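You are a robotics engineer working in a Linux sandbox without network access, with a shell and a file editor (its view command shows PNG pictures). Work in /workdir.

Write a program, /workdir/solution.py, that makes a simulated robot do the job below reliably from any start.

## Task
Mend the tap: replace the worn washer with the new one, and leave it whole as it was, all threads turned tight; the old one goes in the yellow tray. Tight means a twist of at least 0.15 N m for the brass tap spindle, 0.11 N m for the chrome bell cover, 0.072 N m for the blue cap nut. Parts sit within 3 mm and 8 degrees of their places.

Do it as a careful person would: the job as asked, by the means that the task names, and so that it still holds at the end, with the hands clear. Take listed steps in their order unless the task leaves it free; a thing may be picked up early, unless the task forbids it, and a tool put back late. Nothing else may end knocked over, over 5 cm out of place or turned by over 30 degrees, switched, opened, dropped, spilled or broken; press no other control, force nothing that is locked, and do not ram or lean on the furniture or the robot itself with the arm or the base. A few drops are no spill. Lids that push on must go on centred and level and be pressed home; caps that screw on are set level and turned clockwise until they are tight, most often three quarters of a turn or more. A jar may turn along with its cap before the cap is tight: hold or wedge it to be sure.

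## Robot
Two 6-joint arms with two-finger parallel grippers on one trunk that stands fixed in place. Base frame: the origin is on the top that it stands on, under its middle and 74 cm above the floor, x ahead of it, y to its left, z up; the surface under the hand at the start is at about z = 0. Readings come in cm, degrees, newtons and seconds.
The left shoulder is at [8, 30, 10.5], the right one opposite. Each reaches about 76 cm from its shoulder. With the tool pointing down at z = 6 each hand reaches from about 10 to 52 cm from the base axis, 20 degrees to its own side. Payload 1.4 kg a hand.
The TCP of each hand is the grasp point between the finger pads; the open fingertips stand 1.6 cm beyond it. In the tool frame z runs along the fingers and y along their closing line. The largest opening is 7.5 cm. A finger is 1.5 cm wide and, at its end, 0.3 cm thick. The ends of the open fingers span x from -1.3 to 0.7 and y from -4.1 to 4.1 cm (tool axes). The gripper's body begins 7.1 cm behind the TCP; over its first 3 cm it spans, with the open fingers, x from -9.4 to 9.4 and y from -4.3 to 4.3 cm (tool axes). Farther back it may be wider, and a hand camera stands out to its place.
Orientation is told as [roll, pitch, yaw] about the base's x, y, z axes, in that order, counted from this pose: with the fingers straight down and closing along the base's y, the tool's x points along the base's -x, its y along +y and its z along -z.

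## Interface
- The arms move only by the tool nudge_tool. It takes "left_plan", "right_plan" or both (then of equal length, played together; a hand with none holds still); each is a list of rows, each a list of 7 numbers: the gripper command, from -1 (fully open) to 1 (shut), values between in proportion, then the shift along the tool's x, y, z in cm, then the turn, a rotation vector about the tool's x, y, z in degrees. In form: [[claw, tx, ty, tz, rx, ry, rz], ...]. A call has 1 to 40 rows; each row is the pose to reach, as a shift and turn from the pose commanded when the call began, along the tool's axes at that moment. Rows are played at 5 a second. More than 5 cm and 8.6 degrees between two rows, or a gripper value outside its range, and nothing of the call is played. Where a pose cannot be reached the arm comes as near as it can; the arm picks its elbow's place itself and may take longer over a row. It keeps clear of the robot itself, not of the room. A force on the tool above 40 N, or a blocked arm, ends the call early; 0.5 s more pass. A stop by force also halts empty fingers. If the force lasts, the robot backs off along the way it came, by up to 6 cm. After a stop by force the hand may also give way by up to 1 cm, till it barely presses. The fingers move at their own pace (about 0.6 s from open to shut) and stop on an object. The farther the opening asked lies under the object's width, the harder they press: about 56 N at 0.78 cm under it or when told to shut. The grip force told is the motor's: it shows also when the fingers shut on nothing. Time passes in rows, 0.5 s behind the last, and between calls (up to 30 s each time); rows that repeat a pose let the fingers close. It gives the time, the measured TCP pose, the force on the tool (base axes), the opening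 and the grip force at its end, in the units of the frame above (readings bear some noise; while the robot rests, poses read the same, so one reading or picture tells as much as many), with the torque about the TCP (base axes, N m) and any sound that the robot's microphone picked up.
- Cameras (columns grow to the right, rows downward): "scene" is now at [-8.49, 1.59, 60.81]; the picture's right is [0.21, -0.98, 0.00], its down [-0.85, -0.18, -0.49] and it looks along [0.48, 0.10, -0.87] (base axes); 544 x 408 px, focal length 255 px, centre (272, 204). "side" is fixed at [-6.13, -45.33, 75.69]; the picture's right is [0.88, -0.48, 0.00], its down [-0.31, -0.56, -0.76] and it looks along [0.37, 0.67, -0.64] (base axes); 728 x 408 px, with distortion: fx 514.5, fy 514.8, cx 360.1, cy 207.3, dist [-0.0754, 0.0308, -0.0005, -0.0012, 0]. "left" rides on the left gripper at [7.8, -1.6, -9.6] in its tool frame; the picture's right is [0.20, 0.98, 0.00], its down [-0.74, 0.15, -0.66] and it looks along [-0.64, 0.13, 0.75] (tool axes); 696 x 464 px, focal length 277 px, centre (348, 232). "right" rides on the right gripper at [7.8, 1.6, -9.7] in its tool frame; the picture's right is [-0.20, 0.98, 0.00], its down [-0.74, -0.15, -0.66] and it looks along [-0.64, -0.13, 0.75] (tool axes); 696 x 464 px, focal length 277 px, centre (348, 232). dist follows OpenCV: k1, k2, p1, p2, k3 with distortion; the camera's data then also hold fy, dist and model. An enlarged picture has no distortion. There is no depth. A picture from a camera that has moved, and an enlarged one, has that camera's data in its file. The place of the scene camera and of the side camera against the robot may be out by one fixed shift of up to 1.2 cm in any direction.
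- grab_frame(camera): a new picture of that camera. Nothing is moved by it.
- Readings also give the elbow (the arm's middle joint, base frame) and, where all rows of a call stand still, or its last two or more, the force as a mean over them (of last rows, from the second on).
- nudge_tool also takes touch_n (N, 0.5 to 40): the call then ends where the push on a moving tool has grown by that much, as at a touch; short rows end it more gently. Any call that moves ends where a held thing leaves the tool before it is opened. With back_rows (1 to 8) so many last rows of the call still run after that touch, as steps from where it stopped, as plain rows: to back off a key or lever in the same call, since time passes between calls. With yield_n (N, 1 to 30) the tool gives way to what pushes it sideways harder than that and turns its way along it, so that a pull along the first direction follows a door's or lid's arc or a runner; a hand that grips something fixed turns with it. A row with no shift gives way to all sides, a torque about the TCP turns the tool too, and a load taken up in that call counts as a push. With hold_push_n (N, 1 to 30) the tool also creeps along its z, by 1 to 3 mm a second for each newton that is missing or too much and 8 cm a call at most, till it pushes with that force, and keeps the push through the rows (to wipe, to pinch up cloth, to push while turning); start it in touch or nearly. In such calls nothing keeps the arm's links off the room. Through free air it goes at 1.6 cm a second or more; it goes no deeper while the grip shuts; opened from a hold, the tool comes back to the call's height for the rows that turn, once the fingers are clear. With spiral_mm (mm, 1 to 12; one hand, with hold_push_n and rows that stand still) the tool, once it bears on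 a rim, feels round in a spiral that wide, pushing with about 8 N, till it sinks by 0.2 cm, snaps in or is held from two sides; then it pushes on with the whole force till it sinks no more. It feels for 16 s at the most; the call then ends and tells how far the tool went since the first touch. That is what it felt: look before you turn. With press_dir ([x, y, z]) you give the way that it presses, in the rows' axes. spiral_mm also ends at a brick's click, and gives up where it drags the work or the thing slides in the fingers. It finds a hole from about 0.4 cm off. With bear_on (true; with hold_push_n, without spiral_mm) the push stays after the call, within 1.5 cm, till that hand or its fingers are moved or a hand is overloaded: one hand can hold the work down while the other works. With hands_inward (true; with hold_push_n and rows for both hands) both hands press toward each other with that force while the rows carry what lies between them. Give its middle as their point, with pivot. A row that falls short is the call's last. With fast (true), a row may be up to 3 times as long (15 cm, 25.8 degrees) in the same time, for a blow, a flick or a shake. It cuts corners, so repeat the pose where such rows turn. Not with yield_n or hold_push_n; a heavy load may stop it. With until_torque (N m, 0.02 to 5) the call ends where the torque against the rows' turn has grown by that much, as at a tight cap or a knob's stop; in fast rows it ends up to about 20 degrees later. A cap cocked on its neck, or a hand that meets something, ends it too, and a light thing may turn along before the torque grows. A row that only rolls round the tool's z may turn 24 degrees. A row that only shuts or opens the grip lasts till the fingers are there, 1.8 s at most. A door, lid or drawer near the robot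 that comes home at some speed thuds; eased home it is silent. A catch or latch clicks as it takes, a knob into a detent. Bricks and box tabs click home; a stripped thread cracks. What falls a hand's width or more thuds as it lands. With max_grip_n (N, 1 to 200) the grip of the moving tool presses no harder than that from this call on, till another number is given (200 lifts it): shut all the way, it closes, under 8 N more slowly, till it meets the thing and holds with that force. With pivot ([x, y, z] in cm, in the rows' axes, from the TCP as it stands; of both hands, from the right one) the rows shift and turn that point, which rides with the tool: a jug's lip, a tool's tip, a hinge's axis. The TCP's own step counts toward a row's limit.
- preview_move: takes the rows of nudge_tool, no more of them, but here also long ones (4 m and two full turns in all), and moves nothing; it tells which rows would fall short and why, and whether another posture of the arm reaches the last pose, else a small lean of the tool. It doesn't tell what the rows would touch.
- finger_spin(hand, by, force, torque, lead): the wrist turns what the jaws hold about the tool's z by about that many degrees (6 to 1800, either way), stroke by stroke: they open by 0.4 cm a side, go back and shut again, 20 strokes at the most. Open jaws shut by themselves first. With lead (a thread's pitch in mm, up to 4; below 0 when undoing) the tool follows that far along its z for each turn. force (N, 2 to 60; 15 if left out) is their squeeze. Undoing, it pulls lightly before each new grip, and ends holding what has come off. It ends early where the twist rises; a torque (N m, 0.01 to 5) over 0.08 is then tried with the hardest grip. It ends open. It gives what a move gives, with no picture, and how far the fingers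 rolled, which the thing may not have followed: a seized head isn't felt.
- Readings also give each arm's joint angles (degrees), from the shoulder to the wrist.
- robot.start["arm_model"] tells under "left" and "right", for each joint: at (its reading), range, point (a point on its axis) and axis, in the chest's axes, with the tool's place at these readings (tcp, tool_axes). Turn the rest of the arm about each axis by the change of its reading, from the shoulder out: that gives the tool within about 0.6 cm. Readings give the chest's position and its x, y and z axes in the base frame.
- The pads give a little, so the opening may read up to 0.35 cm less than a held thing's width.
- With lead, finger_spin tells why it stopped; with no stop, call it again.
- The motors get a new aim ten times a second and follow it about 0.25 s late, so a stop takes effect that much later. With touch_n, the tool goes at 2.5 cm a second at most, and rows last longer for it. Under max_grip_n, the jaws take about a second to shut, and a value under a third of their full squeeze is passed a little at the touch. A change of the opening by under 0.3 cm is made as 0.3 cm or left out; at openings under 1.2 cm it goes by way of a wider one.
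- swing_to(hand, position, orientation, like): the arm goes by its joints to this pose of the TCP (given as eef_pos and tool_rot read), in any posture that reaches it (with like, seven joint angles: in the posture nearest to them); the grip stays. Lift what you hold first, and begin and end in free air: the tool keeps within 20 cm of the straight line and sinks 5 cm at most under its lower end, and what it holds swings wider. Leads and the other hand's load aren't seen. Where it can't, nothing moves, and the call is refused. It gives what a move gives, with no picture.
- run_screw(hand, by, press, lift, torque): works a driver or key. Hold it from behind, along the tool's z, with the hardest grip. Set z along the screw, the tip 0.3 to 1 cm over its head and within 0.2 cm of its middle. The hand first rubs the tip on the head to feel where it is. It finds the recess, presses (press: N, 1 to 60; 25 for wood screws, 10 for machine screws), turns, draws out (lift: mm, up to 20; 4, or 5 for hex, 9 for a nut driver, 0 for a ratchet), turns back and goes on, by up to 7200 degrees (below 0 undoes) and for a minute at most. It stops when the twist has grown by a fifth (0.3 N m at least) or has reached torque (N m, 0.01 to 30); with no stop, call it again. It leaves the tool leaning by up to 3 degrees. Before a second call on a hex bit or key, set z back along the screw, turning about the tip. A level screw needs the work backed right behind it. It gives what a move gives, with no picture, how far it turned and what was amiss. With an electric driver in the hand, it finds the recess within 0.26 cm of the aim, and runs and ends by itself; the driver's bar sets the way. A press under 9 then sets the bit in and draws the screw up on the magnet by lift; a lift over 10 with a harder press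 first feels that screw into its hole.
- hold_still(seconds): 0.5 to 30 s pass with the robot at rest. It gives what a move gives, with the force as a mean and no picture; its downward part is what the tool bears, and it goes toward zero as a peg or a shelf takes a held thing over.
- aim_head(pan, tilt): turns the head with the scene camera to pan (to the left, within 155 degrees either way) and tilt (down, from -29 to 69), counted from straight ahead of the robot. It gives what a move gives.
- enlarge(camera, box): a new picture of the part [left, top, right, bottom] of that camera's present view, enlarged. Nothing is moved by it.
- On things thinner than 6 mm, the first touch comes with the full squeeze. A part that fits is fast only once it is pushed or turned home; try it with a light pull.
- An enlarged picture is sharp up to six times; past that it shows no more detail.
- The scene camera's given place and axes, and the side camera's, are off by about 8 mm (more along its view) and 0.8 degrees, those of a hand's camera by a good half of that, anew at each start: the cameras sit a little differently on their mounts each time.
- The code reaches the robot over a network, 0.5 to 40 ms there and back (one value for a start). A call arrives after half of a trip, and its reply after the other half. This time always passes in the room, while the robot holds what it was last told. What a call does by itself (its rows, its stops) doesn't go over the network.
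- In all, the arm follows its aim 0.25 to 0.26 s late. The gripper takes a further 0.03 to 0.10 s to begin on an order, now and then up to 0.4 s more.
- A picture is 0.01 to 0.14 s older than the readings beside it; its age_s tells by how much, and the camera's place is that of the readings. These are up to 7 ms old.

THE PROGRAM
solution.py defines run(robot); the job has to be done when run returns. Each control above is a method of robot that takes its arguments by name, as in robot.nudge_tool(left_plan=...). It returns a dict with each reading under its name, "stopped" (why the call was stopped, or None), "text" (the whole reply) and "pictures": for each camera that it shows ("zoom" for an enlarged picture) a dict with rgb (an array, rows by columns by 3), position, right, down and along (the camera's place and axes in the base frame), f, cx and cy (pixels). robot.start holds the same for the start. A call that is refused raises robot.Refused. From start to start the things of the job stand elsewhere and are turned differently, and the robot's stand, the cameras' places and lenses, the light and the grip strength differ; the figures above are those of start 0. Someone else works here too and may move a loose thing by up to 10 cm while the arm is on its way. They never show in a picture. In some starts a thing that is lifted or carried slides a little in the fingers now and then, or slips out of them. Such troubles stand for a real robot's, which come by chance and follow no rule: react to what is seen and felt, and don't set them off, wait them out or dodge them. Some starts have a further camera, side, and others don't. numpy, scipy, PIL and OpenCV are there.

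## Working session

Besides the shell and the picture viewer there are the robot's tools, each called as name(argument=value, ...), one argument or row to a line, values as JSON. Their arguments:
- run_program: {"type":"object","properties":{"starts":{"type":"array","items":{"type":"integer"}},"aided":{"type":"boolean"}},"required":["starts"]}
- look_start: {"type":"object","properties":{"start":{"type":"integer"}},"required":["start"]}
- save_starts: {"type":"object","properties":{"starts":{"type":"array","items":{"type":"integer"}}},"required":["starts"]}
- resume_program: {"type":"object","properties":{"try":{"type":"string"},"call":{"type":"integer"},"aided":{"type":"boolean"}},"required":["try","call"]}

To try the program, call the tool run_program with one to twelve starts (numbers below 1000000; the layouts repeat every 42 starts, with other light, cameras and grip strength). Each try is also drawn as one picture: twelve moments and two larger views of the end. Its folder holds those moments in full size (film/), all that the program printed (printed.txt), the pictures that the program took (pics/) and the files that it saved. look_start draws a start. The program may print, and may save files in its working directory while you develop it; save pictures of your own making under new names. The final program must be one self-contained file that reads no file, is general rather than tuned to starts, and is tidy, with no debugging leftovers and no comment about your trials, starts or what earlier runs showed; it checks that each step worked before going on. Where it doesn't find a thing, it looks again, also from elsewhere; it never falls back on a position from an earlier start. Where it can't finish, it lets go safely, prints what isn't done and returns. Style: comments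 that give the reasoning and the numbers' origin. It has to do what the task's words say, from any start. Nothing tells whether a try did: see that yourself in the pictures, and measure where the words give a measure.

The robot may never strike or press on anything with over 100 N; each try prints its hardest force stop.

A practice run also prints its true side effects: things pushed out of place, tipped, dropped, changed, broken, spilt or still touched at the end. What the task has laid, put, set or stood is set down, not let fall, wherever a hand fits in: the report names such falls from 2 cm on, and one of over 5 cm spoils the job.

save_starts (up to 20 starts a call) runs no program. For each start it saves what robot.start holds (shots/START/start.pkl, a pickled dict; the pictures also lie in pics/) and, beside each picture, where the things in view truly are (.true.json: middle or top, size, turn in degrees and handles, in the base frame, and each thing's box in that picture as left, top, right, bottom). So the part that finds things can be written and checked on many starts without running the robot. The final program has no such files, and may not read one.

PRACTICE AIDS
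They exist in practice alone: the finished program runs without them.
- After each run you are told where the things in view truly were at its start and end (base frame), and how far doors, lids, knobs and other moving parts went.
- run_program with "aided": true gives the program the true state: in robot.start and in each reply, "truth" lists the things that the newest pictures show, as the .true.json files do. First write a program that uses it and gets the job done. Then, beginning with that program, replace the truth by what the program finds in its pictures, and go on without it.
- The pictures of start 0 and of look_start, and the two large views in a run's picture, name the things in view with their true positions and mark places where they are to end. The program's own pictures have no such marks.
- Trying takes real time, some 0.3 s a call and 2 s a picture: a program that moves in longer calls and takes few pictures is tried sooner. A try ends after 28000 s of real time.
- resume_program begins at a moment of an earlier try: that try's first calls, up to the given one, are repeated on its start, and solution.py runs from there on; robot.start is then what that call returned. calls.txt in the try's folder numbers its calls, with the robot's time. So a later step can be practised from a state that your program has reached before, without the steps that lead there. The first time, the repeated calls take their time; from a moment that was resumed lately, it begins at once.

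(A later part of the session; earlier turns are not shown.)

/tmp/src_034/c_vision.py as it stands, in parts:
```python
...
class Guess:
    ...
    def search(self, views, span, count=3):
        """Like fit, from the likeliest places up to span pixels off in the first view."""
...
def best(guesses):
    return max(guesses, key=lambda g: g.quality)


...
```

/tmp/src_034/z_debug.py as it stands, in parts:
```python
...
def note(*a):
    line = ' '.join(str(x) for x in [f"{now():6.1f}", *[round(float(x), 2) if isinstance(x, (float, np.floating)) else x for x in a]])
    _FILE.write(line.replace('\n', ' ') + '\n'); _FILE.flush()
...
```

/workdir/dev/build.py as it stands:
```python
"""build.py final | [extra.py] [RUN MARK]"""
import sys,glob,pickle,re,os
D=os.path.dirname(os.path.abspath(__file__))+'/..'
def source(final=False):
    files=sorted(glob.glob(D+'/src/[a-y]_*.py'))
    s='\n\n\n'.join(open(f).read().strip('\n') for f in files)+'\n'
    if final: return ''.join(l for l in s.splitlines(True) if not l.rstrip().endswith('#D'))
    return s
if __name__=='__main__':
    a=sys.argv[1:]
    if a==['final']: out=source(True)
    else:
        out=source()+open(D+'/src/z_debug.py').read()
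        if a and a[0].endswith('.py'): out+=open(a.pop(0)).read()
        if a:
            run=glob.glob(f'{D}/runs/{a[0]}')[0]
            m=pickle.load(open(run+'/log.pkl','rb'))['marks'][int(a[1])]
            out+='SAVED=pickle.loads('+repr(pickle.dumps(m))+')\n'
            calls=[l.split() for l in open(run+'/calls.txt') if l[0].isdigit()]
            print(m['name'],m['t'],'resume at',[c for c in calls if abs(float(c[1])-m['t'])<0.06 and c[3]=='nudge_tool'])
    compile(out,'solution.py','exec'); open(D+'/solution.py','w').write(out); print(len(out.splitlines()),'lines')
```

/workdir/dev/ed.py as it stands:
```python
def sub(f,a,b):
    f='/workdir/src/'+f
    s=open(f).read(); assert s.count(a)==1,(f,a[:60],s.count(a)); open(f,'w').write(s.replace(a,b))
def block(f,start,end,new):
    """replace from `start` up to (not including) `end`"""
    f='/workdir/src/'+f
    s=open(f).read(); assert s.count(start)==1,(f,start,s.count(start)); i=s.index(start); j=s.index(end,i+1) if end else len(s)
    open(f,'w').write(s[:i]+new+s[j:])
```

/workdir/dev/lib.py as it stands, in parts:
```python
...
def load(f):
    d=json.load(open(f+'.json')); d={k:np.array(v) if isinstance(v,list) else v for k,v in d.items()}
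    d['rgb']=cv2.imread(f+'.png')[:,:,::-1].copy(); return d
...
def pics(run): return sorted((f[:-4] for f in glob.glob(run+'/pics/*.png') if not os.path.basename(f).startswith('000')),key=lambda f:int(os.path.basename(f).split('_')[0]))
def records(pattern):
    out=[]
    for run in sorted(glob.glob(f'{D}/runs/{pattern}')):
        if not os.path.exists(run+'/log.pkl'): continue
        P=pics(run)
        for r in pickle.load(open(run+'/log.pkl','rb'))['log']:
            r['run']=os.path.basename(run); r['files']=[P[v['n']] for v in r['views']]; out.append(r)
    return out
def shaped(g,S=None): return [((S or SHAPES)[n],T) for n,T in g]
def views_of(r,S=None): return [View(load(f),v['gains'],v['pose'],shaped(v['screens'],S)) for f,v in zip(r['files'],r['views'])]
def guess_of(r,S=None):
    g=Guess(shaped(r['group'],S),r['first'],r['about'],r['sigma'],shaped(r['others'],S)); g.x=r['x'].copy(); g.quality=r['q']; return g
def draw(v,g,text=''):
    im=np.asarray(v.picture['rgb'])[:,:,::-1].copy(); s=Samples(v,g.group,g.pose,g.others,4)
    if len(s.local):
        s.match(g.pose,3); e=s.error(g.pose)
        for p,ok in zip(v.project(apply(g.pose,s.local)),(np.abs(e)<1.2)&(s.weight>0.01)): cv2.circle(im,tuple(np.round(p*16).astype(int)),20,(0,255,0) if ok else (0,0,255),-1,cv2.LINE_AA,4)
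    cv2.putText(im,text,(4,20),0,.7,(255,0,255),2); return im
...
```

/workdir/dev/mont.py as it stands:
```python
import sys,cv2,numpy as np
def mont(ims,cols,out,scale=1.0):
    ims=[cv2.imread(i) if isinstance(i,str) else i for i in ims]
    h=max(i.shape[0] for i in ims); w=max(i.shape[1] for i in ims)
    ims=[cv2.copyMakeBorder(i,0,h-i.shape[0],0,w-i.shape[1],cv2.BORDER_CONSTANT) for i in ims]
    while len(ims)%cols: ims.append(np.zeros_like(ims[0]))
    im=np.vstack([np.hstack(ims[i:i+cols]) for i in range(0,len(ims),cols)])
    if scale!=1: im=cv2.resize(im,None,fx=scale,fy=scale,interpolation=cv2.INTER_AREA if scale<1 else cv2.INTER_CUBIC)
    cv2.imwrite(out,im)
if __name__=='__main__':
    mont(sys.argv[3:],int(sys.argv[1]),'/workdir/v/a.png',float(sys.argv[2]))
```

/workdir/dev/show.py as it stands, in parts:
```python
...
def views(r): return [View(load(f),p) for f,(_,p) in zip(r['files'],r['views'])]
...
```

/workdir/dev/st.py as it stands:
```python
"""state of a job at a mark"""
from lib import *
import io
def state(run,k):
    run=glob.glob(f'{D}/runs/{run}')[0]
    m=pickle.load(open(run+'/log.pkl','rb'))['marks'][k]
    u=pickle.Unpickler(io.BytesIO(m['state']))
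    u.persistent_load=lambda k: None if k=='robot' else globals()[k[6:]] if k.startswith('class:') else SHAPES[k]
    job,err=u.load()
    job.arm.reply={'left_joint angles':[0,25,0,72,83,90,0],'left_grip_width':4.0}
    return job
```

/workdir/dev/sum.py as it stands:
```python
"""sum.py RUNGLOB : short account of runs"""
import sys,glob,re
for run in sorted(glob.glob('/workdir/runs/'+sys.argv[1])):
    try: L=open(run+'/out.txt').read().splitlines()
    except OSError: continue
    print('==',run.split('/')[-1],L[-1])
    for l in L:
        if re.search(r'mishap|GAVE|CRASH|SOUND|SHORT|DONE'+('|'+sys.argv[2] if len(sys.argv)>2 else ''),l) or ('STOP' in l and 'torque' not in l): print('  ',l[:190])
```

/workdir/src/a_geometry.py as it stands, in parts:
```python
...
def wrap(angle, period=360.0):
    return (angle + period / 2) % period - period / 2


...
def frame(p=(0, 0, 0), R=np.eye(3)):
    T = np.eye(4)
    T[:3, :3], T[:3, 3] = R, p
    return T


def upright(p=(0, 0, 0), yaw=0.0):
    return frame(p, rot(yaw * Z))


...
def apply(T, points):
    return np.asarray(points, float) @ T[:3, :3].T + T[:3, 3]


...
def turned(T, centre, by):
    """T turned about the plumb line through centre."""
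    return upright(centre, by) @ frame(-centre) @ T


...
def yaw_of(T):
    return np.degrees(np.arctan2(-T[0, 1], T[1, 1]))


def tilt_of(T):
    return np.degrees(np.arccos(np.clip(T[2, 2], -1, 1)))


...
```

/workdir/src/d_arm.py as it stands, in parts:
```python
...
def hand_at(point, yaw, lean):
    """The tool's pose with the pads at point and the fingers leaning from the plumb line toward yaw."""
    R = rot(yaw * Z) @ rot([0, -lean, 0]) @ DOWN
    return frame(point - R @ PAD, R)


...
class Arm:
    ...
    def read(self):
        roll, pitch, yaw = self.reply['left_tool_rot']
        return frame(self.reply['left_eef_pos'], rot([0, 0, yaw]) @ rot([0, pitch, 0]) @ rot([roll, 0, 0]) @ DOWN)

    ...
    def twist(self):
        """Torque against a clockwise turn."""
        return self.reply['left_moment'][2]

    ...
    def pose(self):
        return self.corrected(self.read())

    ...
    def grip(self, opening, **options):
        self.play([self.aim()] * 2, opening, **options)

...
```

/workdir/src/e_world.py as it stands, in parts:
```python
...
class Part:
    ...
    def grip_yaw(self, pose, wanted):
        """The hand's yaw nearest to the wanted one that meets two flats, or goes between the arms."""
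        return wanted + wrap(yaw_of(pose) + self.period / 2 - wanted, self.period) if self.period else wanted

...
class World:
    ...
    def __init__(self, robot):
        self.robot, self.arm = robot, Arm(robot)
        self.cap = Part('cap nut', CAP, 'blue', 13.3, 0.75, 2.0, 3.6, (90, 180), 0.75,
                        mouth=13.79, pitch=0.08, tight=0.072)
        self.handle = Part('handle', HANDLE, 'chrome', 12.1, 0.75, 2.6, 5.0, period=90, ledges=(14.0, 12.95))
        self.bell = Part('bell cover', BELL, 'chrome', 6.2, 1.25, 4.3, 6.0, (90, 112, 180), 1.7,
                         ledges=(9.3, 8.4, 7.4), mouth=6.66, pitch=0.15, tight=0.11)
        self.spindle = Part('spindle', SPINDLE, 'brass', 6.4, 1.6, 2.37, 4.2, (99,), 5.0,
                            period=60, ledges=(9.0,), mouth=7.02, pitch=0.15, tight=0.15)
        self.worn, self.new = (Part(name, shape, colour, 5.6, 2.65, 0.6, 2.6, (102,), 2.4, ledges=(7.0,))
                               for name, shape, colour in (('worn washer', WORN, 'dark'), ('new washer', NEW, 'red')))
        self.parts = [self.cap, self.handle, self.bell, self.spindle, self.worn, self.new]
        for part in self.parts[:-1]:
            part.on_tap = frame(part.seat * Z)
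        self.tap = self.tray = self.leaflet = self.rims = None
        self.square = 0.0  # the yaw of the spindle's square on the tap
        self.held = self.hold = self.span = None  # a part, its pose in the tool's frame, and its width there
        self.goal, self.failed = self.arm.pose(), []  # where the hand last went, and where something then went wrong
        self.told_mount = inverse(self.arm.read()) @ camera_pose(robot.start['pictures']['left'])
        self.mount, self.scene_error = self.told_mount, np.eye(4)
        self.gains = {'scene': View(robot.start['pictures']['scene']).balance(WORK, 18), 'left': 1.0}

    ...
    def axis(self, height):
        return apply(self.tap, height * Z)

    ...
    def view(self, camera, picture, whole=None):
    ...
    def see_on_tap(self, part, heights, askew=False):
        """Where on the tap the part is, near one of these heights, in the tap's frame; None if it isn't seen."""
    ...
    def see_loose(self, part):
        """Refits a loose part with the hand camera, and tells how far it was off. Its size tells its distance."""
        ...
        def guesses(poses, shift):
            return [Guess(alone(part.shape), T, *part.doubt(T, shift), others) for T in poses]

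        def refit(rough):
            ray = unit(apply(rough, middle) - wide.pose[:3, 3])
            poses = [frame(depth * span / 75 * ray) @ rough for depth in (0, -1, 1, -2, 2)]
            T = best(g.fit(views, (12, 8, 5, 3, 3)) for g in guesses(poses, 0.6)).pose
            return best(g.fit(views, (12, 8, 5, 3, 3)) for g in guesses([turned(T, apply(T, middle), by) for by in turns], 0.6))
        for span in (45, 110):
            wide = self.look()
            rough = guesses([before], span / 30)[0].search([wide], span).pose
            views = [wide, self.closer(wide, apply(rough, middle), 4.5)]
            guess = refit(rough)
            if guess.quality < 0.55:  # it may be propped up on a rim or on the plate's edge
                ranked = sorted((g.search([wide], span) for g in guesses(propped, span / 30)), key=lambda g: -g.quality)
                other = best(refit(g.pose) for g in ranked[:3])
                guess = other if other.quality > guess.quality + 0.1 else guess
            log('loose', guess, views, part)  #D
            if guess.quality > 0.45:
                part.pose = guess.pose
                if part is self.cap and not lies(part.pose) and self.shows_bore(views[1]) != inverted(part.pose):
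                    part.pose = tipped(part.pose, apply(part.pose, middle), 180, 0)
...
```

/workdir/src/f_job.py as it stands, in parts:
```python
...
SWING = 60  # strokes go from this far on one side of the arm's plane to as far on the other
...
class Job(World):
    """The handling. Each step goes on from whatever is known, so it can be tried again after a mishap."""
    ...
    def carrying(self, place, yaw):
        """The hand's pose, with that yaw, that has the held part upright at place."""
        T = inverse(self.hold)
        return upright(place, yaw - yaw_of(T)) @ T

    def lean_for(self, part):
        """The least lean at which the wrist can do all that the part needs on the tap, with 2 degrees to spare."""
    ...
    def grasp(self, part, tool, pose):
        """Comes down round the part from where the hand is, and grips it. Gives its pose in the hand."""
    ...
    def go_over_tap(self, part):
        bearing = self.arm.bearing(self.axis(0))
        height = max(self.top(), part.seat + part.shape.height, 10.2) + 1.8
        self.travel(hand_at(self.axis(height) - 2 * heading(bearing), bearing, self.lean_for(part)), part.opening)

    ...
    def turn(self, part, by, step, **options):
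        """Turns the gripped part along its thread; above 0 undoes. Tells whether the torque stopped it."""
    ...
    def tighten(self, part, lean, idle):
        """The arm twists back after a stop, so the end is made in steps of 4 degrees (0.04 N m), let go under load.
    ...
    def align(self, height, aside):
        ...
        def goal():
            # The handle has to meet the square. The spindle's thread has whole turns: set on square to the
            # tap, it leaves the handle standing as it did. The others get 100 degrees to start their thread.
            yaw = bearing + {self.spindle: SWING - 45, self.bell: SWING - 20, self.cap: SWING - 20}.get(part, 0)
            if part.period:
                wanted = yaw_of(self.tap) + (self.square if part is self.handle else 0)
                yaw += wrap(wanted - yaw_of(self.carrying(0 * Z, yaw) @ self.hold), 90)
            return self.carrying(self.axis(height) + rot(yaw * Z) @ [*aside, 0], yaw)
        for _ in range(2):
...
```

View /workdir/v/a.png

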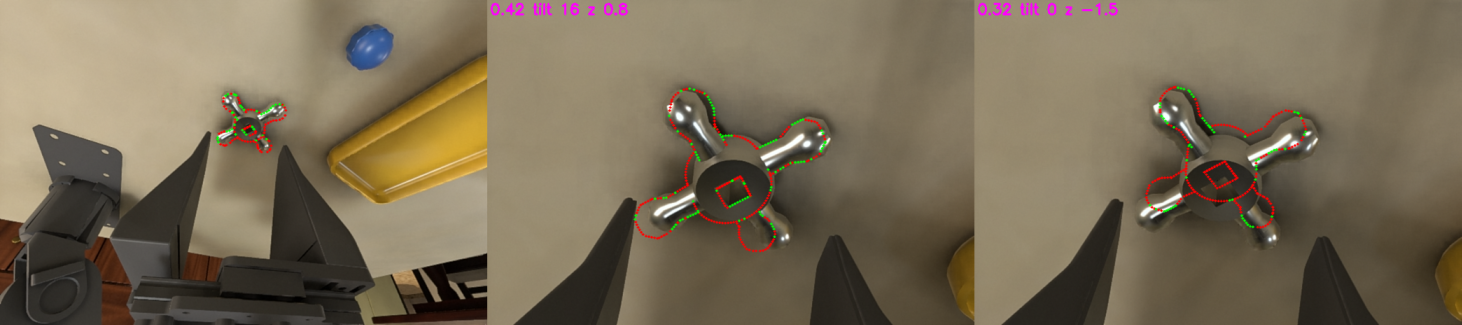

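```bash
cd /workdir && cat > /tmp/e3.py <<'E'
import sys; sys.path.insert(0,'dev')
from ed import *
sub('e_world.py',"            guess = refit(rough)\n","            guess = best(map(refit, (rough, before)))\n")
sub('e_world.py',"'blue', 13.3, 0.75, 2.0,","'blue', 13.3, 0.9, 2.0,")
block('f_job.py',"            # The handle has to meet the square.","            return self.carrying(self.axis(height) +",'''            # The handle has to meet the square. The spindle is tight 3 degrees past a whole number of turns: set on
            # square to the tap, it leaves the handle standing as it did. The others get 100 degrees to take their thread.
            yaw = bearing + {self.spindle: SWING - 45, self.bell: SWING - 20, self.cap: SWING - 20}.get(part, 0)
            if part.period:
                wanted = yaw_of(self.tap) + (self.square if part is self.handle else 3)
                yaw += wrap(wanted - yaw_of(self.carrying(0 * Z, yaw) @ self.hold), 90)
''')
E
python3 /tmp/e3.py; cat > /tmp/t54.py <<'E'
import sys; sys.path.insert(0,'dev')
from st import *
import lib
job=state('036_start54',3); part=job.handle
run='runs/035_start54'; P=pics(run)
calls=[l.split() for l in open(run+'/calls.txt') if l[0].isdigit() and ('grab_frame' in l or 'enlarge' in l)]
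F=[f for c,f in zip(calls,P) if 200<float(c[1])<206]
job.arm.reply={'left_joint angles':[70,25,0,72,83,90,0],'left_grip_width':5.0}
vs=[job.view('left',load(f)) for f in F]
ims=[]
def log(tag,g,views,part=None): ims.append(draw(views[-1],g,f'{g.quality:.2f} tilt {tilt_of(g.pose):.0f} z {apply(g.pose,part.shape.middle)[2]:.1f}')); print(g.quality,g.pose[:3,3],yaw_of(g.pose))
lib.log=log
T0=part.pose.copy()
for k in range(6):
    rnd=np.random.default_rng(k)
    part.pose=frame(rnd.normal(size=3)*0.3*(k>0))@T0
    it=iter(vs); job.look=lambda: next(it); job.closer=lambda *a: next(it)
    try: print(job.see_loose(part))
    except Mishap as e: print(e)
mont(ims,3,D+'/v/a.png',0.7)
E
python3 /tmp/t54.py; grep -B3 -A8 "loose.* q 0.0 " runs/036_start{43,47,49,52,54,56,57,59,61,63,64}/out.txt | grep "loose\|CHECK" | cut -c1-170
```

```text
0.3547619047619048 [ 17.25 -13.31  -0.72] -122.28280585509161
0.3803827751196172 [ 17.29 -13.45  -0.93] -122.91834774253957
the handle is not where it was
0.2903225806451613 [ 17.19 -12.85  -0.12] -109.40429351255142
0.4023809523809524 [ 17.24 -13.38  -0.81] -123.61781696232593
the handle is not where it was
0.321256038647343 [ 17.2  -13.44  -0.82] -136.66565351611072
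0.36666666666666664 [ 17.34 -13.72  -2.25] -120.62977115088206
the handle is not where it was
0.2702078521939954 [ 17.   -13.18  -0.08] -108.77899971708561
0.3553299492385787 [ 17.25 -13.6   -2.05] -120.43864252955397
the handle is not where it was
0.6531531531531531 [ 16.89 -12.83  -0.16] -120.7830951017193
0.93107144912605
0.49414519906323184 [ 16.89 -12.53   0.05] -120.78443370120607
0.4219944628891966
runs/036_start56/out.txt- 706.7    CHECK handle err [-0. -0.  0.] true [ 0.   0.  12.7] tilt 0.05 0 at [34.7, 6.8, 12.7] yaw 0.19 0.0
runs/036_start56/out.txt: 710.7 loose cap nut q 0.0 [0. 0. 0. 0. 0. 0.]
runs/036_start56/out.txt- 710.7 loose cap nut q 0.96 [ 0.04 -0.01  0.02  0.12  0.12  0.  ]
runs/036_start56/out.txt- 716.9 loose cap nut q 0.86 [ 0.01  0.    0.01 -0.04 -0.09 -0.  ]
runs/036_start56/out.txt- 725.5    CHECK cap nut err [ 0.29 -0.2  -0.07] true [ -3.64 -11.88   3.3 ] tilt 0.46 0 at [22.7, 3.6, 3.3] yaw 53.09 27.0
runs/036_start61/out.txt- 431.7 loose worn washer q 0.84 [-0.03  0.05  0.07  0.01  0.08  0.  ]
runs/036_start61/out.txt- 431.7    CHECK worn washer err [ 0.28  0.06 -0.32] true [19.2  -5.09  2.1 ] tilt 0.32 0 at [39.7, -9.3, 2.1] yaw -8.89 -9.0
runs/036_start61/out.txt: 437.4 loose new washer q 0.0 [0. 0. 0. 0. 0. 0.]
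runs/036_start61/out.txt- 437.4 loose new washer q 0.55 [-0.31  0.   -0.07 -0.49 -1.92  0.  ]
runs/036_start61/out.txt- 445.2 loose new washer q 0.61 [-0.   -0.   -0.02  0.14 -0.68 -0.  ]
runs/036_start61/out.txt- 447.5 loose new washer q 0.68 [-0.17 -0.06  0.27  0.18 -0.47  0.  ]
runs/036_start61/out.txt- 456.5    CHECK new washer err [ 0.11  0.15 -0.01] true [10.56 24.64  4.6 ] tilt 0.51 1 at [38.4, 34.4, 4.6] yaw 65.27 -30.0
```

```bash
cd /workdir && cat > dev/evloose.py <<'E'
"""success of see_loose from perturbed priors"""
from st import *
import lib
from multiprocessing import Pool
job=state('036_start54',3)
R=[r for r in records('036*')+records('034*') if r['tag']=='loose' and r['q']>0.6]
R=[r for r in R if r['part'].startswith(sys.argv[1])][::int(sys.argv[2])]
def one(k):
    r=R[k]; part=[p for p in job.parts if p.name==r['part']][0]; T0=guess_of(r).pose; vs=views_of(r); out=[]
    for j in range(2):
        rnd=np.random.default_rng(10*k+j)
        T=frame(rnd.normal(size=3)*[.5,.5,.4])@T0; part.pose=turned(T,apply(T,part.shape.middle),rnd.normal()*6)
        it=iter(vs); job.look=lambda: next(it); job.closer=lambda *a: next(it); job.things=lambda but=None: shaped(r['others'])
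        t=time.time()
        try: job.see_loose(part); e=np.linalg.norm(apply(part.pose,part.shape.middle)-apply(T0,part.shape.middle))
        except (Mishap,StopIteration): e=9
        out.append((e,time.time()-t))
    return out
cv2.setNumThreads(1)
with Pool(2) as p: o=np.array(sum(p.map(one,range(len(R))),[]))
print(sys.argv[1],len(o),'fail',(o[:,0]>8).sum(),'>0.5',((o[:,0]>.5)&(o[:,0]<8)).sum(),'>0.25',((o[:,0]>.25)&(o[:,0]<=.5)).sum(),'time',o[:,1].mean().round(2))
E
export OMP_NUM_THREADS=1 OPENBLAS_NUM_THREADS=1; for p in handle bell spindle cap new; do python3 dev/evloose.py $p 1; done
```

```text
handle 66 fail 8 >0.5 2 >0.25 4 time 2.78
bell 58 fail 0 >0.5 0 >0.25 1 time 1.16
spindle 74 fail 0 >0.5 0 >0.25 1 time 1.57
cap 84 fail 0 >0.5 1 >0.25 0 time 0.83
new 36 fail 0 >0.5 0 >0.25 2 time 0.89
```

```bash
cd /workdir && cat > /tmp/e4.py <<'E'
import sys; sys.path.insert(0,'dev')
from ed import *
sub('e_world.py',"            guess = best(map(refit, (rough, before)))\n","            guess = best(refit(g.search(views[::-1], 50).pose) for g in guesses([rough, before], 0.6))\n")
E
python3 /tmp/e4.py; export OMP_NUM_THREADS=1 OPENBLAS_NUM_THREADS=1; for p in handle; do python3 dev/evloose.py $p 1; done; python3 /tmp/t54.py | grep -v "^0.*\["
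```

```text
handle 66 fail 2 >0.5 0 >0.25 2 time 2.35
0.2346314832765234
0.41303454760682035
0.32563790423270705
1.1801650921707063
0.6283016338682635
0.4480880682353794
```

```bash
cd /workdir && export OMP_NUM_THREADS=1 OPENBLAS_NUM_THREADS=1; for p in bell spindle cap new worn; do python3 dev/evloose.py $p 2; done; cat > dev/x3.py <<'E'

# breakaway torque of the threads: as found, and as left
def probe(job, part, tag):
    arm = job.arm; arm.grip(0.0, max_grip_n=45); seen = []
    for _ in range(14):
        job.turn(part, 3, 3); seen.append(arm.twist())
    note('PROBE', tag, part.name, np.array(seen))
    arm.grip(0.0, max_grip_n=25)
_unscrew = Job.unscrew
def unscrew(self, part, lean):
    probe(self, part, 'found'); return _unscrew(self, part, lean)
Job.unscrew = unscrew
_fit = Job.fit
def fit(self, part):
    _fit(self, part)
    if part.pitch:
        arm = self.arm
        bearing, lean, pose = arm.bearing(self.axis(0)), self.lean_for(part), self.tap @ part.on_tap
        self.grasp(part, hand_at(apply(pose, part.grip * Z), part.grip_yaw(pose, bearing), lean), pose)
        probe(self, part, 'left')
        note('again', self.tighten(part, lean, 0.03))
        arm.grip(part.opening); self.go_over_tap(part)
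        T = self.see_on_tap(part, [part.seat]); part.on_tap = upright(part.seat * Z, yaw_of(T))
Job.fit = fit
E
python3 dev/build.py dev/x3.py
```

```text
bell 30 fail 0 >0.5 0 >0.25 0 time 1.84
spindle 38 fail 0 >0.5 0 >0.25 0 time 1.95
cap 42 fail 0 >0.5 1 >0.25 2 time 1.02
new 18 fail 0 >0.5 0 >0.25 0 time 1.13
worn 16 fail 0 >0.5 0 >0.25 0 time 1.15
1791 lines
```

run_program(
  starts=[65,67,68,70],
  aided=true,
)

```text
start 65: the program ran to its end; ended at 1086 s after 716 calls; force stops 0; side effects: none; picture: runs/037_start65/film.png
truly, at the start (base frame, cm): tap in its holder middle [38.2, 11.8, 3.6], turned -104.0 degrees; new washer middle [30.3, 31.5, 2.2], turned -90.0 degrees; chrome cross handle middle [38.4, 11.7, 12.7], turned -104.0 degrees; chrome bell cover middle [38.4, 11.7, 8.6], turned -104.0 degrees; blue cap nut middle [38.4, 11.7, 14.2], turned -104.0 degrees; canilla scrap top [39.2, -15.7, 0.4], turned -113.0 degrees; grey parts tray middle [37.4, 36.5, 0.9], turned -90.0 degrees; yellow tray middle [39.2, -15.7, 0.9], turned -113.0 degrees; tap leaflet middle [62.0, 10.1, 13.3], turned -91.0 degrees
truly, at the end (base frame, cm): tap in its holder middle [38.2, 11.8, 3.6], turned -104.0 degrees; new washer middle [38.4, 11.7, 7.3], turned -126.0 degrees; chrome cross handle middle [38.4, 11.7, 12.7], turned 168.0 degrees; brass tap spindle middle [38.4, 11.8, 10.2], turned -11.0 degrees; chrome bell cover middle [38.4, 11.8, 8.6], turned -4.0 degrees; blue cap nut middle [38.4, 11.8, 14.2], turned -39.0 degrees; worn washer middle [38.8, -15.4, 2.1], turned -129.0 degrees; canilla scrap top [39.2, -15.7, 0.4], turned -113.0 degrees; grey parts tray middle [37.4, 36.5, 0.9], turned -90.0 degrees; yellow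 tray middle [39.2, -15.7, 0.9], turned -113.0 degrees; tap leaflet middle [62.0, 10.1, 13.3], turned -91.0 degrees
Trying again: stopped in row 2 (left hand): the held thing left the tool; the commanded pose is now the measured one.
The tap is mended.

start 67: the program ran to its end; ended at 1029 s after 692 calls; force stops 0; side effects: none; picture: runs/037_start67/film.png
truly, at the start (base frame, cm): tap in its holder middle [32.2, 15.4, 3.6], turned -63.0 degrees; new washer middle [30.0, 39.3, 2.2], turned -99.0 degrees; chrome cross handle middle [32.3, 15.5, 12.7], turned -63.0 degrees; chrome bell cover middle [32.3, 15.5, 8.6], turned -63.0 degrees; blue cap nut middle [32.3, 15.5, 14.2], turned -63.0 degrees; canilla scrap top [36.0, -4.9, 0.4], turned -65.0 degrees; grey parts tray middle [37.7, 43.1, 0.9], turned -99.0 degrees; tap leaflet middle [63.5, 19.5, 13.3], turned -90.0 degrees; yellow tray middle [36.0, -4.9, 0.9], turned -65.0 degrees
truly, at the end (base frame, cm): tap in its holder middle [32.2, 15.4, 3.6], turned -63.0 degrees; new washer middle [32.4, 15.4, 7.3], turned -147.0 degrees; chrome cross handle middle [32.3, 15.4, 12.7], turned -60.0 degrees; brass tap spindle middle [32.3, 15.5, 10.2], turned -60.0 degrees; chrome bell cover middle [32.3, 15.5, 8.6], turned 28.0 degrees; blue cap nut middle [32.3, 15.5, 14.2], turned 5.0 degrees; worn washer middle [35.3, -4.2, 2.1], turned -83.0 degrees; canilla scrap top [36.0, -4.9, 0.4], turned -65.0 degrees; grey parts tray middle [37.7, 43.1, 0.9], turned -99.0 degrees; yellow tray middle [36.0, -4.9, 0.9], turned -65.0 degrees; tap leaflet middle [63.5, 19.5, 13.3], turned -90.0 degrees
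The tap is mended.

start 68: the program ran to its end; ended at 1177 s after 801 calls; force stops 0; side effects: none; picture: runs/037_start68/film.png
truly, at the start (base frame, cm): tap in its holder middle [35.9, 3.2, 3.6], turned -145.0 degrees; new washer middle [30.7, 28.4, 2.2], turned -85.0 degrees; chrome cross handle middle [36.0, 3.1, 12.7], turned -145.0 degrees; chrome bell cover middle [36.0, 3.1, 8.6], turned -145.0 degrees; blue cap nut middle [36.0, 3.1, 14.2], turned -145.0 degrees; canilla scrap top [36.3, -21.4, 0.4], turned -107.0 degrees; grey parts tray middle [37.3, 33.9, 0.9], turned -85.0 degrees; yellow tray middle [36.3, -21.4, 0.9], turned -107.0 degrees; tap leaflet middle [63.5, 9.5, 13.3], turned -90.0 degrees
truly, at the end (base frame, cm): tap in its holder middle [35.9, 3.2, 3.6], turned -145.0 degrees; new washer middle [35.9, 3.1, 7.3], turned -123.0 degrees; chrome cross handle middle [36.0, 3.1, 12.7], turned -138.0 degrees; brass tap spindle middle [36.0, 3.1, 10.2], turned -144.0 degrees; chrome bell cover middle [36.0, 3.1, 8.6], turned -45.0 degrees; blue cap nut middle [36.0, 3.1, 14.2], turned -59.0 degrees; worn washer middle [36.4, -21.2, 2.1], turned -163.0 degrees; canilla scrap top [36.3, -21.4, 0.4], turned -107.0 degrees; grey parts tray middle [37.3, 33.9, 0.9], turned -85.0 degrees; yellow tray middle [36.3, -21.4, 0.9], turned -107.0 degrees; tap leaflet middle [63.5, 9.5, 13.3], turned -90.0 degrees
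Trying again: the new washer is not on its seat.
Trying again: the new washer is not seen on the tap.
Trying again: the new washer is not seen on the tap.
Trying again: the new washer is not seen on the tap.
Trying again: the new washer is not seen on the tap.
Trying again: the new washer is not seen on the tap.
The tap is mended.

start 70: the program ran to its end; ended at 1043 s after 692 calls; force stops 0; side effects: none; picture: runs/037_start70/film.png
truly, at the start (base frame, cm): tap in its holder middle [41.2, 8.8, 3.6], turned -95.0 degrees; new washer middle [32.0, 32.4, 2.2], turned -88.0 degrees; chrome cross handle middle [41.3, 8.8, 12.7], turned -95.0 degrees; chrome bell cover middle [41.3, 8.8, 8.6], turned -95.0 degrees; blue cap nut middle [41.3, 8.8, 14.2], turned -95.0 degrees; canilla scrap top [38.3, -7.8, 0.4], turned -73.0 degrees; grey parts tray middle [38.8, 37.7, 0.9], turned -88.0 degrees; yellow tray middle [38.3, -7.8, 0.9], turned -73.0 degrees; tap leaflet middle [63.5, 14.5, 13.3], turned -90.0 degrees
truly, at the end (base frame, cm): tap in its holder middle [41.2, 8.8, 3.6], turned -95.0 degrees; new washer middle [41.3, 8.7, 7.3], turned -124.0 degrees; chrome cross handle middle [41.4, 8.7, 12.7], turned -81.0 degrees; brass tap spindle middle [41.3, 8.8, 10.2], turned 9.0 degrees; chrome bell cover middle [41.3, 8.8, 8.6], turned 2.0 degrees; blue cap nut middle [41.3, 8.8, 14.2], turned 7.0 degrees; worn washer middle [37.5, -6.9, 2.1], turned -113.0 degrees; canilla scrap top [38.3, -7.8, 0.4], turned -73.0 degrees; grey parts tray middle [38.8, 37.7, 0.9], turned -88.0 degrees; yellow tray middle [38.3, -7.8, 0.9], turned -73.0 degrees; tap leaflet middle [63.5, 14.5, 13.3], turned -90.0 degrees
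The tap is mended.
```

```bash
cd /workdir; python3 dev/sum.py '037*' 'PROBE|again' | cut -c1-170
```

```text
== 037_start65 1085.8 cpu 69.26
     50.3 PROBE found cap nut [-0.06 -0.05 -0.07 -0.04 -0.06 -0.02 -0.02 -0.05 -0.03 -0.05 -0.04  0.   -0.02 -0.03]
    200.6 STOP stopped in row 2 (left hand): the held thing left the tool; the commanded pose is now the measured one
    203.5 MARK 3 mishap stopped in row 2 (left hand): the held thing left the tool; the commanded pose is now the measured one
    268.3 PROBE found bell cover [-0.21 -0.21 -0.19 -0.2  -0.19 -0.12 -0.13 -0.1  -0.08 -0.09 -0.01 -0.03 -0.05 -0.04]
    376.0 PROBE found spindle [-0.25 -0.32 -0.25 -0.29 -0.18 -0.17 -0.15 -0.1  -0.07 -0.03 -0.03 -0.04 -0.04 -0.06]
    687.5 PROBE left spindle [-0.25 -0.28 -0.28 -0.26 -0.22 -0.19 -0.16 -0.1  -0.06 -0.05 -0.04 -0.05 -0.01 -0.04]
    701.5 again True
    830.3 PROBE left bell cover [-0.14 -0.16 -0.17 -0.13 -0.18 -0.09 -0.13 -0.14 -0.03 -0.1  -0.04 -0.01 -0.01 -0.02]
    843.4 again True
   1061.8 PROBE left cap nut [-0.13 -0.11 -0.11 -0.09 -0.12 -0.04 -0.04 -0.06 -0.03 -0.04 -0.07 -0.05 -0.04 -0.03]
   1079.5 again True
   1085.8 DONE
== 037_start67 1029.2 cpu 64.52
     49.4 PROBE found cap nut [-0.07 -0.05 -0.03 -0.05 -0.04 -0.02  0.   -0.02 -0.05 -0.02 -0.06 -0.01 -0.06 -0.03]
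    236.0 PROBE found bell cover [-0.19 -0.19 -0.14 -0.15 -0.13 -0.12 -0.11 -0.13 -0.06 -0.05 -0.03 -0.02 -0.05 -0.04]
    341.8 PROBE found spindle [-0.3  -0.27 -0.29 -0.26 -0.23 -0.2  -0.17 -0.12 -0.09 -0.05 -0.08 -0.04 -0.07 -0.04]
    648.2 PROBE left spindle [-0.27 -0.26 -0.31 -0.25 -0.21 -0.19 -0.16 -0.11 -0.11 -0.06 -0.06 -0.06 -0.02 -0.06]
    662.0 again True
    788.1 PROBE left bell cover [-0.21 -0.18 -0.17 -0.18 -0.21 -0.09 -0.09 -0.08 -0.04 -0.03 -0.03 -0.01 -0.04 -0.03]
    802.8 again True
   1010.7 PROBE left cap nut [-0.13 -0.17 -0.19 -0.11 -0.13 -0.14 -0.08 -0.12 -0.04 -0.06 -0.04 -0.05 -0.01 -0.02]
   1023.6 again True
   1029.2 DONE
== 037_start68 1177.5 cpu 79.55
     49.7 PROBE found cap nut [-0.03 -0.02 -0.03 -0.03 -0.06 -0.04 -0.01  0.01 -0.05 -0.01 -0.03 -0.03 -0.03 -0.07]
    239.0 PROBE found bell cover [-0.19 -0.23 -0.19 -0.18 -0.14 -0.14 -0.11 -0.09 -0.05 -0.09 -0.05 -0.08 -0.08 -0.04]
    351.3 PROBE found spindle [-0.23 -0.25 -0.31 -0.27 -0.23 -0.23 -0.15 -0.11 -0.08 -0.04 -0.01 -0.09 -0.04 -0.03]
    564.8 MARK 7 mishap the new washer is not on its seat
    570.0 MARK 8 mishap the new washer is not seen on the tap
    577.1 MARK 9 mishap the new washer is not seen on the tap
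    584.2 MARK 10 mishap the new washer is not seen on the tap
    591.5 MARK 11 mishap the new washer is not seen on the tap
    598.5 MARK 12 mishap the new washer is not seen on the tap
    785.0 PROBE left spindle [-0.23 -0.34 -0.29 -0.28 -0.26 -0.18 -0.16 -0.1  -0.05 -0.08 -0.05 -0.05 -0.08 -0.04]
    799.1 again True
    927.5 PROBE left bell cover [-0.15 -0.14 -0.21 -0.16 -0.12 -0.11 -0.09 -0.01 -0.08 -0.05 -0.01 -0.09 -0.02 -0.01]
    940.6 again True
   1158.6 PROBE left cap nut [-0.15 -0.19 -0.13 -0.12 -0.14 -0.09 -0.06 -0.05 -0.01 -0.02 -0.08 -0.06 -0.09 -0.06]
   1170.8 again True
   1177.5 DONE
== 037_start70 1042.8 cpu 64.92
     49.9 PROBE found cap nut [-0.06 -0.04 -0.04 -0.02  0.   -0.02 -0.05 -0.02 -0.05 -0.02 -0.04 -0.05  0.01  0.  ]
    237.9 PROBE found bell cover [-0.2  -0.18 -0.22 -0.19 -0.17 -0.18 -0.17 -0.03 -0.05 -0.06  0.    0.   -0.06 -0.06]
    346.1 PROBE found spindle [-0.23 -0.31 -0.25 -0.24 -0.21 -0.19 -0.14 -0.09 -0.06 -0.09 -0.06 -0.01 -0.05 -0.04]
    663.0 PROBE left spindle [-0.2  -0.26 -0.28 -0.24 -0.21 -0.19 -0.12 -0.1  -0.11 -0.09 -0.06 -0.03 -0.06 -0.05]
    678.0 again True
    798.6 PROBE left bell cover [-0.19 -0.14 -0.19 -0.16 -0.19 -0.14 -0.17 -0.13 -0.04 -0.08 -0.08 -0.02 -0.06 -0.03]
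    812.7 again True
   1026.2 PROBE left cap nut [-0.16 -0.16 -0.24 -0.22 -0.27 -0.22 -0.14 -0.12 -0.07 -0.06 -0.06 -0.06 -0.05 -0.05]
   1036.1 again True
   1042.8 DONE
```

```bash
cd /workdir && awk '/MARK . fit the new/{f=1} /fit the spindle/{f=0} f' runs/037_start68/out.txt | cut -c1-170 | head -90
```

```text
 474.3 MARK 6 fit the new washer 
 481.4 loose new washer q 0.76 [ 0.    0.   -0.    0.01  0.12  0.  ]
 490.1 closed new washer 0.6
 491.3 slid? 0.73 0.73 [-0.06  0.04  0.12 -0.2   0.07 -0.  ]
 491.3 held new washer q 0.73 [-0.06  0.03  0.11 -0.05 -0.02 -0.  ]
 491.3    CHECK new washer err [-0.54  0.09 -0.17] true [-6.17 25.22  4.8 ] tilt 0.16 1 at [30.6, 28.5, 4.8] yaw 144.86 61.0
 491.3 hold [-0.03 -0.03 -0.22] 11.6 12
 495.3 tap  q 0.69 [-0.23 -0.01  0.05 -0.55 -0.12 -0.66]
 495.3 slid? 0.66 0.75 [-0.23 -0.07  0.13  0.07 -0.85 -0.  ]
 495.3 held new washer q 0.66 [-0.22 -0.08  0.17  0.03  0.09 -0.  ]
 499.1 tap  q 0.69 [-0.01  0.12  0.01 -0.52 -0.15  0.14]
 499.1 slid? 0.67 0.71 [-0.08 -0.    0.18  0.38  0.4  -0.  ]
 499.1 held new washer q 0.67 [-0.07  0.02  0.16  0.02  0.13 -0.  ]
 499.1 align new washer 7.35 [ 0.03 -0.  ]
 501.4 TRY new washer 7.0 (0, 0) 7.26
 508.2 TRY scrubbed 7.14
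 512.9 tap  q 0.66 [ 0.02  0.11  0.02 -0.57 -0.21  0.13]
 512.9 slid? 0.63 0.68 [-0.1   0.02  0.13  0.4   1.31  0.  ]
 512.9 held new washer q 0.63 [-0.1   0.04  0.11  0.03  0.48 -0.  ]
 512.9 align new washer 7.35 [ 0.29 -0.11]
 515.7 tap  q 0.64 [ 0.02  0.1  -0.   -0.52 -0.14 -0.03]
 515.7 slid? 0.64 0.69 [ 0.04 -0.06 -0.02 -0.69  0.77  0.  ]
 515.7 held new washer q 0.64 [ 0.04 -0.07 -0.03 -0.11  0.16  0.  ]
 515.7 align new washer 7.35 [0.03 0.15]
 521.2 TRY new washer 7.0 (-0.13, 0) 7.24
 528.0 TRY scrubbed 7.12
 532.5 tap  q 0.73 [-0.13  0.   -0.03 -0.48 -0.19 -0.16]
 532.5 slid? 0.67 0.67 [ 0.06  0.04 -0.06  0.31 -0.62 -0.  ]
 532.5 held new washer q 0.67 [ 0.05  0.04 -0.04  0.16 -0.2  -0.  ]
 532.5 align new washer 7.35 [-0.15 -0.07]
 536.4 tap  q 0.71 [-0.01  0.06  0.01 -0.57 -0.12  0.07]
 536.4 slid? 0.7 0.7 [-0.01 -0.01 -0.01 -0.04 -0.24  0.  ]
 536.4 held new washer q 0.7 [-0.01 -0.01 -0.01 -0.08 -0.11  0.  ]
 536.4 align new washer 7.35 [ 0.05 -0.03]
 539.6 TRY new washer 7.0 (0.13, 0) 7.28
 546.4 TRY scrubbed 7.1
 551.0 tap  q 0.66 [ 0.02  0.13  0.   -0.55 -0.14  0.06]
 551.0 slid? 0.66 0.69 [ -0.01  -0.02   0.06  -0.1  -12.82   0.  ]
 551.0 held new washer q 0.66 [-0.   -0.01  0.    0.21  0.2   0.  ]
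 551.0 align new washer 7.35 [0.06 0.04]
 554.9 tap  q 0.69 [ 0.01  0.11 -0.01 -0.5  -0.16  0.06]
 554.9 slid? 0.71 0.71 [ 0.03 -0.01 -0.    0.1   0.35 -0.  ]
 554.9 held new washer q 0.71 [ 0.03 -0.01 -0.01  0.11  0.16 -0.  ]
 554.9 align new washer 7.35 [-0.02  0.11]
 560.3 TRY new washer 7.0 (-0.26, 0) 6.68
 562.1 seated 5.84
 564.8 tap  q 0.61 [-0.05 -0.03 -0.03 -0.48 -0.12 -0.15]
 564.8 on tap new washer q 0.37 [ 0.01  0.02 -0.05 -0.03  0.01 -0.  ]
 564.8 MARK 7 mishap the new washer is not on its seat
 570.0 tap  q 0.59 [-0.02  0.01  0.03 -0.43 -0.15 -0.03]
 570.0 on tap new washer q 0.38 [ 0.01  0.03 -0.05 -0.03  0.01 -0.  ]
 570.0 MARK 8 mishap the new washer is not seen on the tap
 575.1 tap  q 0.62 [-0.03  0.06 -0.03 -0.47 -0.15 -0.01]
 575.1 on tap new washer q 0.82 [ 0.03  0.06  0.02 -1.18 -0.54 -0.  ]
 577.1 tap  q 0.58 [-0.02  0.07  0.01 -0.47 -0.15 -0.02]
 577.1 on tap new washer q 0.35 [ 0.01  0.02 -0.05 -0.03  0.01 -0.  ]
 577.1 MARK 9 mishap the new washer is not seen on the tap
 582.2 tap  q 0.62 [ 0.02  0.11  0.03 -0.47 -0.14  0.09]
 582.2 on tap new washer q 0.79 [ 0.03  0.05  0.02 -1.23 -0.61 -0.  ]
 584.2 tap  q 0.58 [ 0.    0.11 -0.01 -0.48 -0.11  0.01]
 584.2 on tap new washer q 0.35 [ 0.    0.01 -0.06 -0.02  0.   -0.  ]
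 584.2 MARK 10 mishap the new washer is not seen on the tap
 589.5 tap  q 0.61 [ 0.03  0.1  -0.06 -0.48 -0.09  0.14]
 589.5 on tap new washer q 0.77 [ 0.04  0.06  0.03 -1.39 -0.69 -0.  ]
 591.5 tap  q 0.6 [-0.02  0.06  0.04 -0.5  -0.11 -0.03]
 591.5 on tap new washer q 0.36 [ 0.    0.02 -0.07 -0.03  0.01  0.  ]
 591.5 MARK 11 mishap the new washer is not seen on the tap
 596.5 tap  q 0.63 [-0.09  0.01 -0.01 -0.47 -0.13 -0.14]
 596.5 on tap new washer q 0.77 [ 0.03  0.04  0.03 -1.59 -0.63 -0.  ]
 598.5 tap  q 0.58 [-0.05  0.04  0.01 -0.46 -0.13 -0.05]
 598.5 on tap new washer q 0.35 [ 0.    0.02 -0.07 -0.02  0.   -0.  ]
 598.5 MARK 12 mishap the new washer is not seen on the tap
 603.6 tap  q 0.6 [-0.01  0.05  0.01 -0.47 -0.13 -0.03]
 603.6 on tap new washer q 0.8 [ 0.04  0.05  0.03 -1.57 -0.71 -0.  ]
 605.6 tap  q 0.59 [-0.05  0.07  0.01 -0.47 -0.12 -0.05]
 605.6 on tap new washer q 0.42 [ 0.01  0.03 -0.08 -0.03  0.01 -0.  ]
 613.0 closed new washer 0.6
 615.1 slid? 0.72 0.78 [-0.17 -0.01  0.08  0.07 -1.4  -0.  ]
 615.1 held new washer q 0.72 [-0.12 -0.01  0.08  0.1  -0.04  0.  ]
 615.1    CHECK new washer err [-0.05  0.04  0.08] true [-0.08 -0.07  9.4 ] tilt 0.67 0 at [35.9, 3.1, 9.4] yaw -0.12 21.0
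 615.1 hold [-0.01  0.01 -0.41] 11.3 12
 617.1 tap  q 0.68 [ 0.05  0.18 -0.01 -0.53 -0.06  0.14]
 617.1 slid? 0.62 0.69 [-0.08 -0.01  0.04  0.13 -1.98  0.  ]
 617.1 held new washer q 0.62 [-0.07 -0.02  0.09  0.09 -0.56  0.  ]
 622.0 tap  q 0.7 [-0.    0.1  -0.01 -0.56 -0.1   0.11]
 622.0 slid? 0.69 0.68 [-0.09 -0.01  0.13  0.04  1.23 -0.  ]
 622.0 held new washer q 0.69 [-0.08 -0.01  0.09  0.11  0.33  0.  ]
 622.0 align new washer 7.35 [0.02 0.03]
 624.4 TRY new washer 7.0 (0, 0) 7.23
 631.2 TRY scrubbed 7.13
```

```bash
cd /workdir
python3 dev/lib.py 3 0.66 "037_start68:on tap:new:564:578" 037_start68:tap::499 037_start68:held::499
```

```text
6
```

View /workdir/v/a.png

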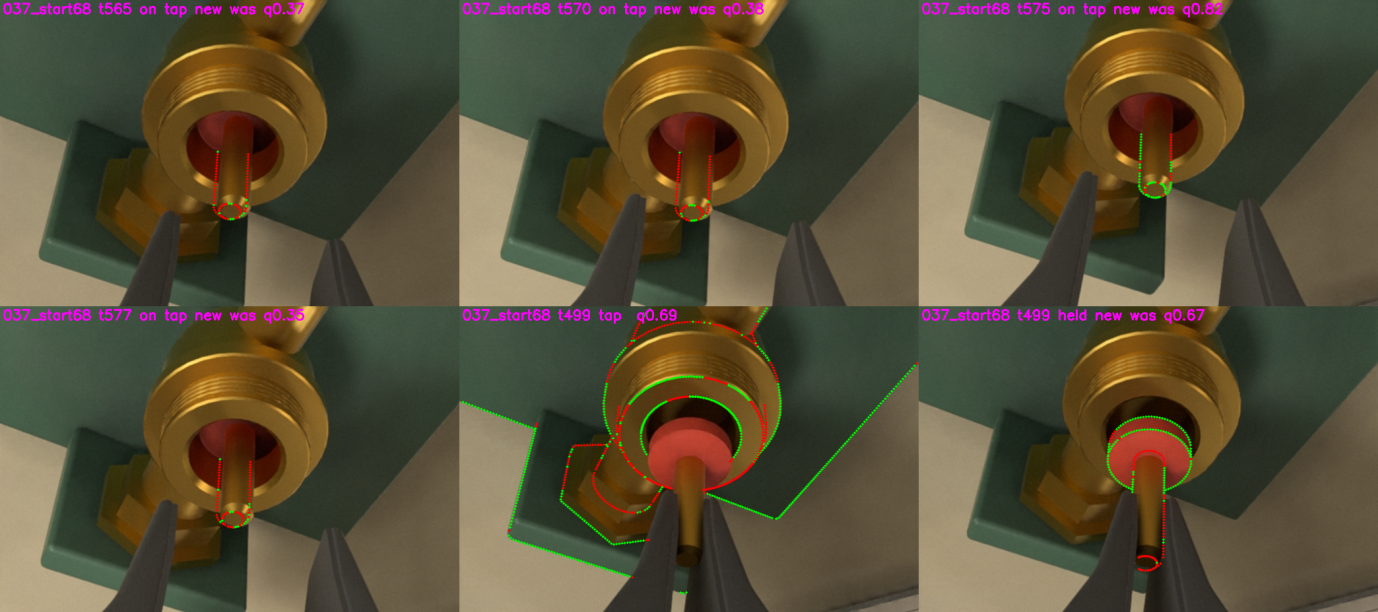

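```bash
cd /workdir && python3 - <<'E'
import glob,re,collections
S=collections.defaultdict(list)
for run in sorted(glob.glob('runs/03[467]_*'))+sorted(glob.glob('runs/029_*')):
    L=open(run+'/out.txt').read().splitlines(); cur={}
    seq=collections.defaultdict(list)
    last=None
    for l in L:
        m=re.search(r'TRY (thread )?([a-z ]+?) ([\d.]+ )?(\(.*?\)) ([\d.]+)',l)
        if m: last=(m[2],m[3] or 'thr'); seq[last].append(m[4].replace(' ',''))
        elif 'scrubbed' in l: seq[last][-1]+='s'
    for k,v in seq.items(): S[k].append((run[5:8]+'_'+run.split('start')[1],v))
for k,v in S.items():
    print(k,len(v),'first try:',sum(x==['(0,0)'] for _,x in v),'scrub:',sum(x==['(0,0)s'] for _,x in v))
    for r,x in v:
        if len(x)>1: print('     ',r,' '.join(x))
E
```

```text
('new washer', '7.0 ') 27 first try: 8 scrub: 12
      036_52 (0,0)s (-0.13,0)s
      037_68 (0,0)s (-0.13,0)s (0.13,0)s (-0.26,0) (0,0)s (-0.13,0)
      037_70 (0,0)s (-0.13,0)
      029_10 (0,0)s (0,0) (0,0)s (0,0)s
      029_13 (0,0)s (-0.13,0)
      029_29 (0,0)s (0,0)s (-0.13,0)s (0.13,0)s (-0.26,0) (0,0)s
      029_34 (0,0)s (0,0)s
('spindle', '9.0 ') 26 first try: 25 scrub: 1
('spindle', 'thr') 26 first try: 26 scrub: 0
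('bell cover', '9.3 ') 24 first try: 23 scrub: 1
('bell cover', '8.4 ') 24 first try: 23 scrub: 1
('bell cover', '7.4 ') 24 first try: 23 scrub: 1
('bell cover', 'thr') 24 first try: 24 scrub: 0
('handle', '14.0 ') 24 first try: 22 scrub: 1
      029_13 (0,0) (0,0) (0,0)
('handle', '12.95 ') 24 first try: 18 scrub: 5
      029_13 (0,0)s (-0.13,0)s (0.13,0)s (-0.26,0)s (0.26,0)s (-0.1,0.12)s (-0.1,-0.12)s (0,0)s (-0.13,0)s (0.13,0)s (-0.26,0)s (0.26,0)s (-0.1,0.12)s (-0.1,-0.12)s (0.1,0.12)s (0.1,-0.12)s (-0.4,0)s (0.4,0)s (0,0)s (-0.13,0)s (0.13,0)s (-0.26,0)s (0.26,0)s (-0.1,0.12)s (-0.1,-0.12)s (0.1,0.12)s (0.1,-0.12)s (-0.4,0)s (0.4,0)s
('cap nut', 'thr') 22 first try: 20 scrub: 0
      034_2 (0,0) (-0.13,0) (0.13,0) (-0.26,0) (0.26,0) (-0.1,0.12) (0,0)
      036_43 (0,0) (-0.13,0)
```

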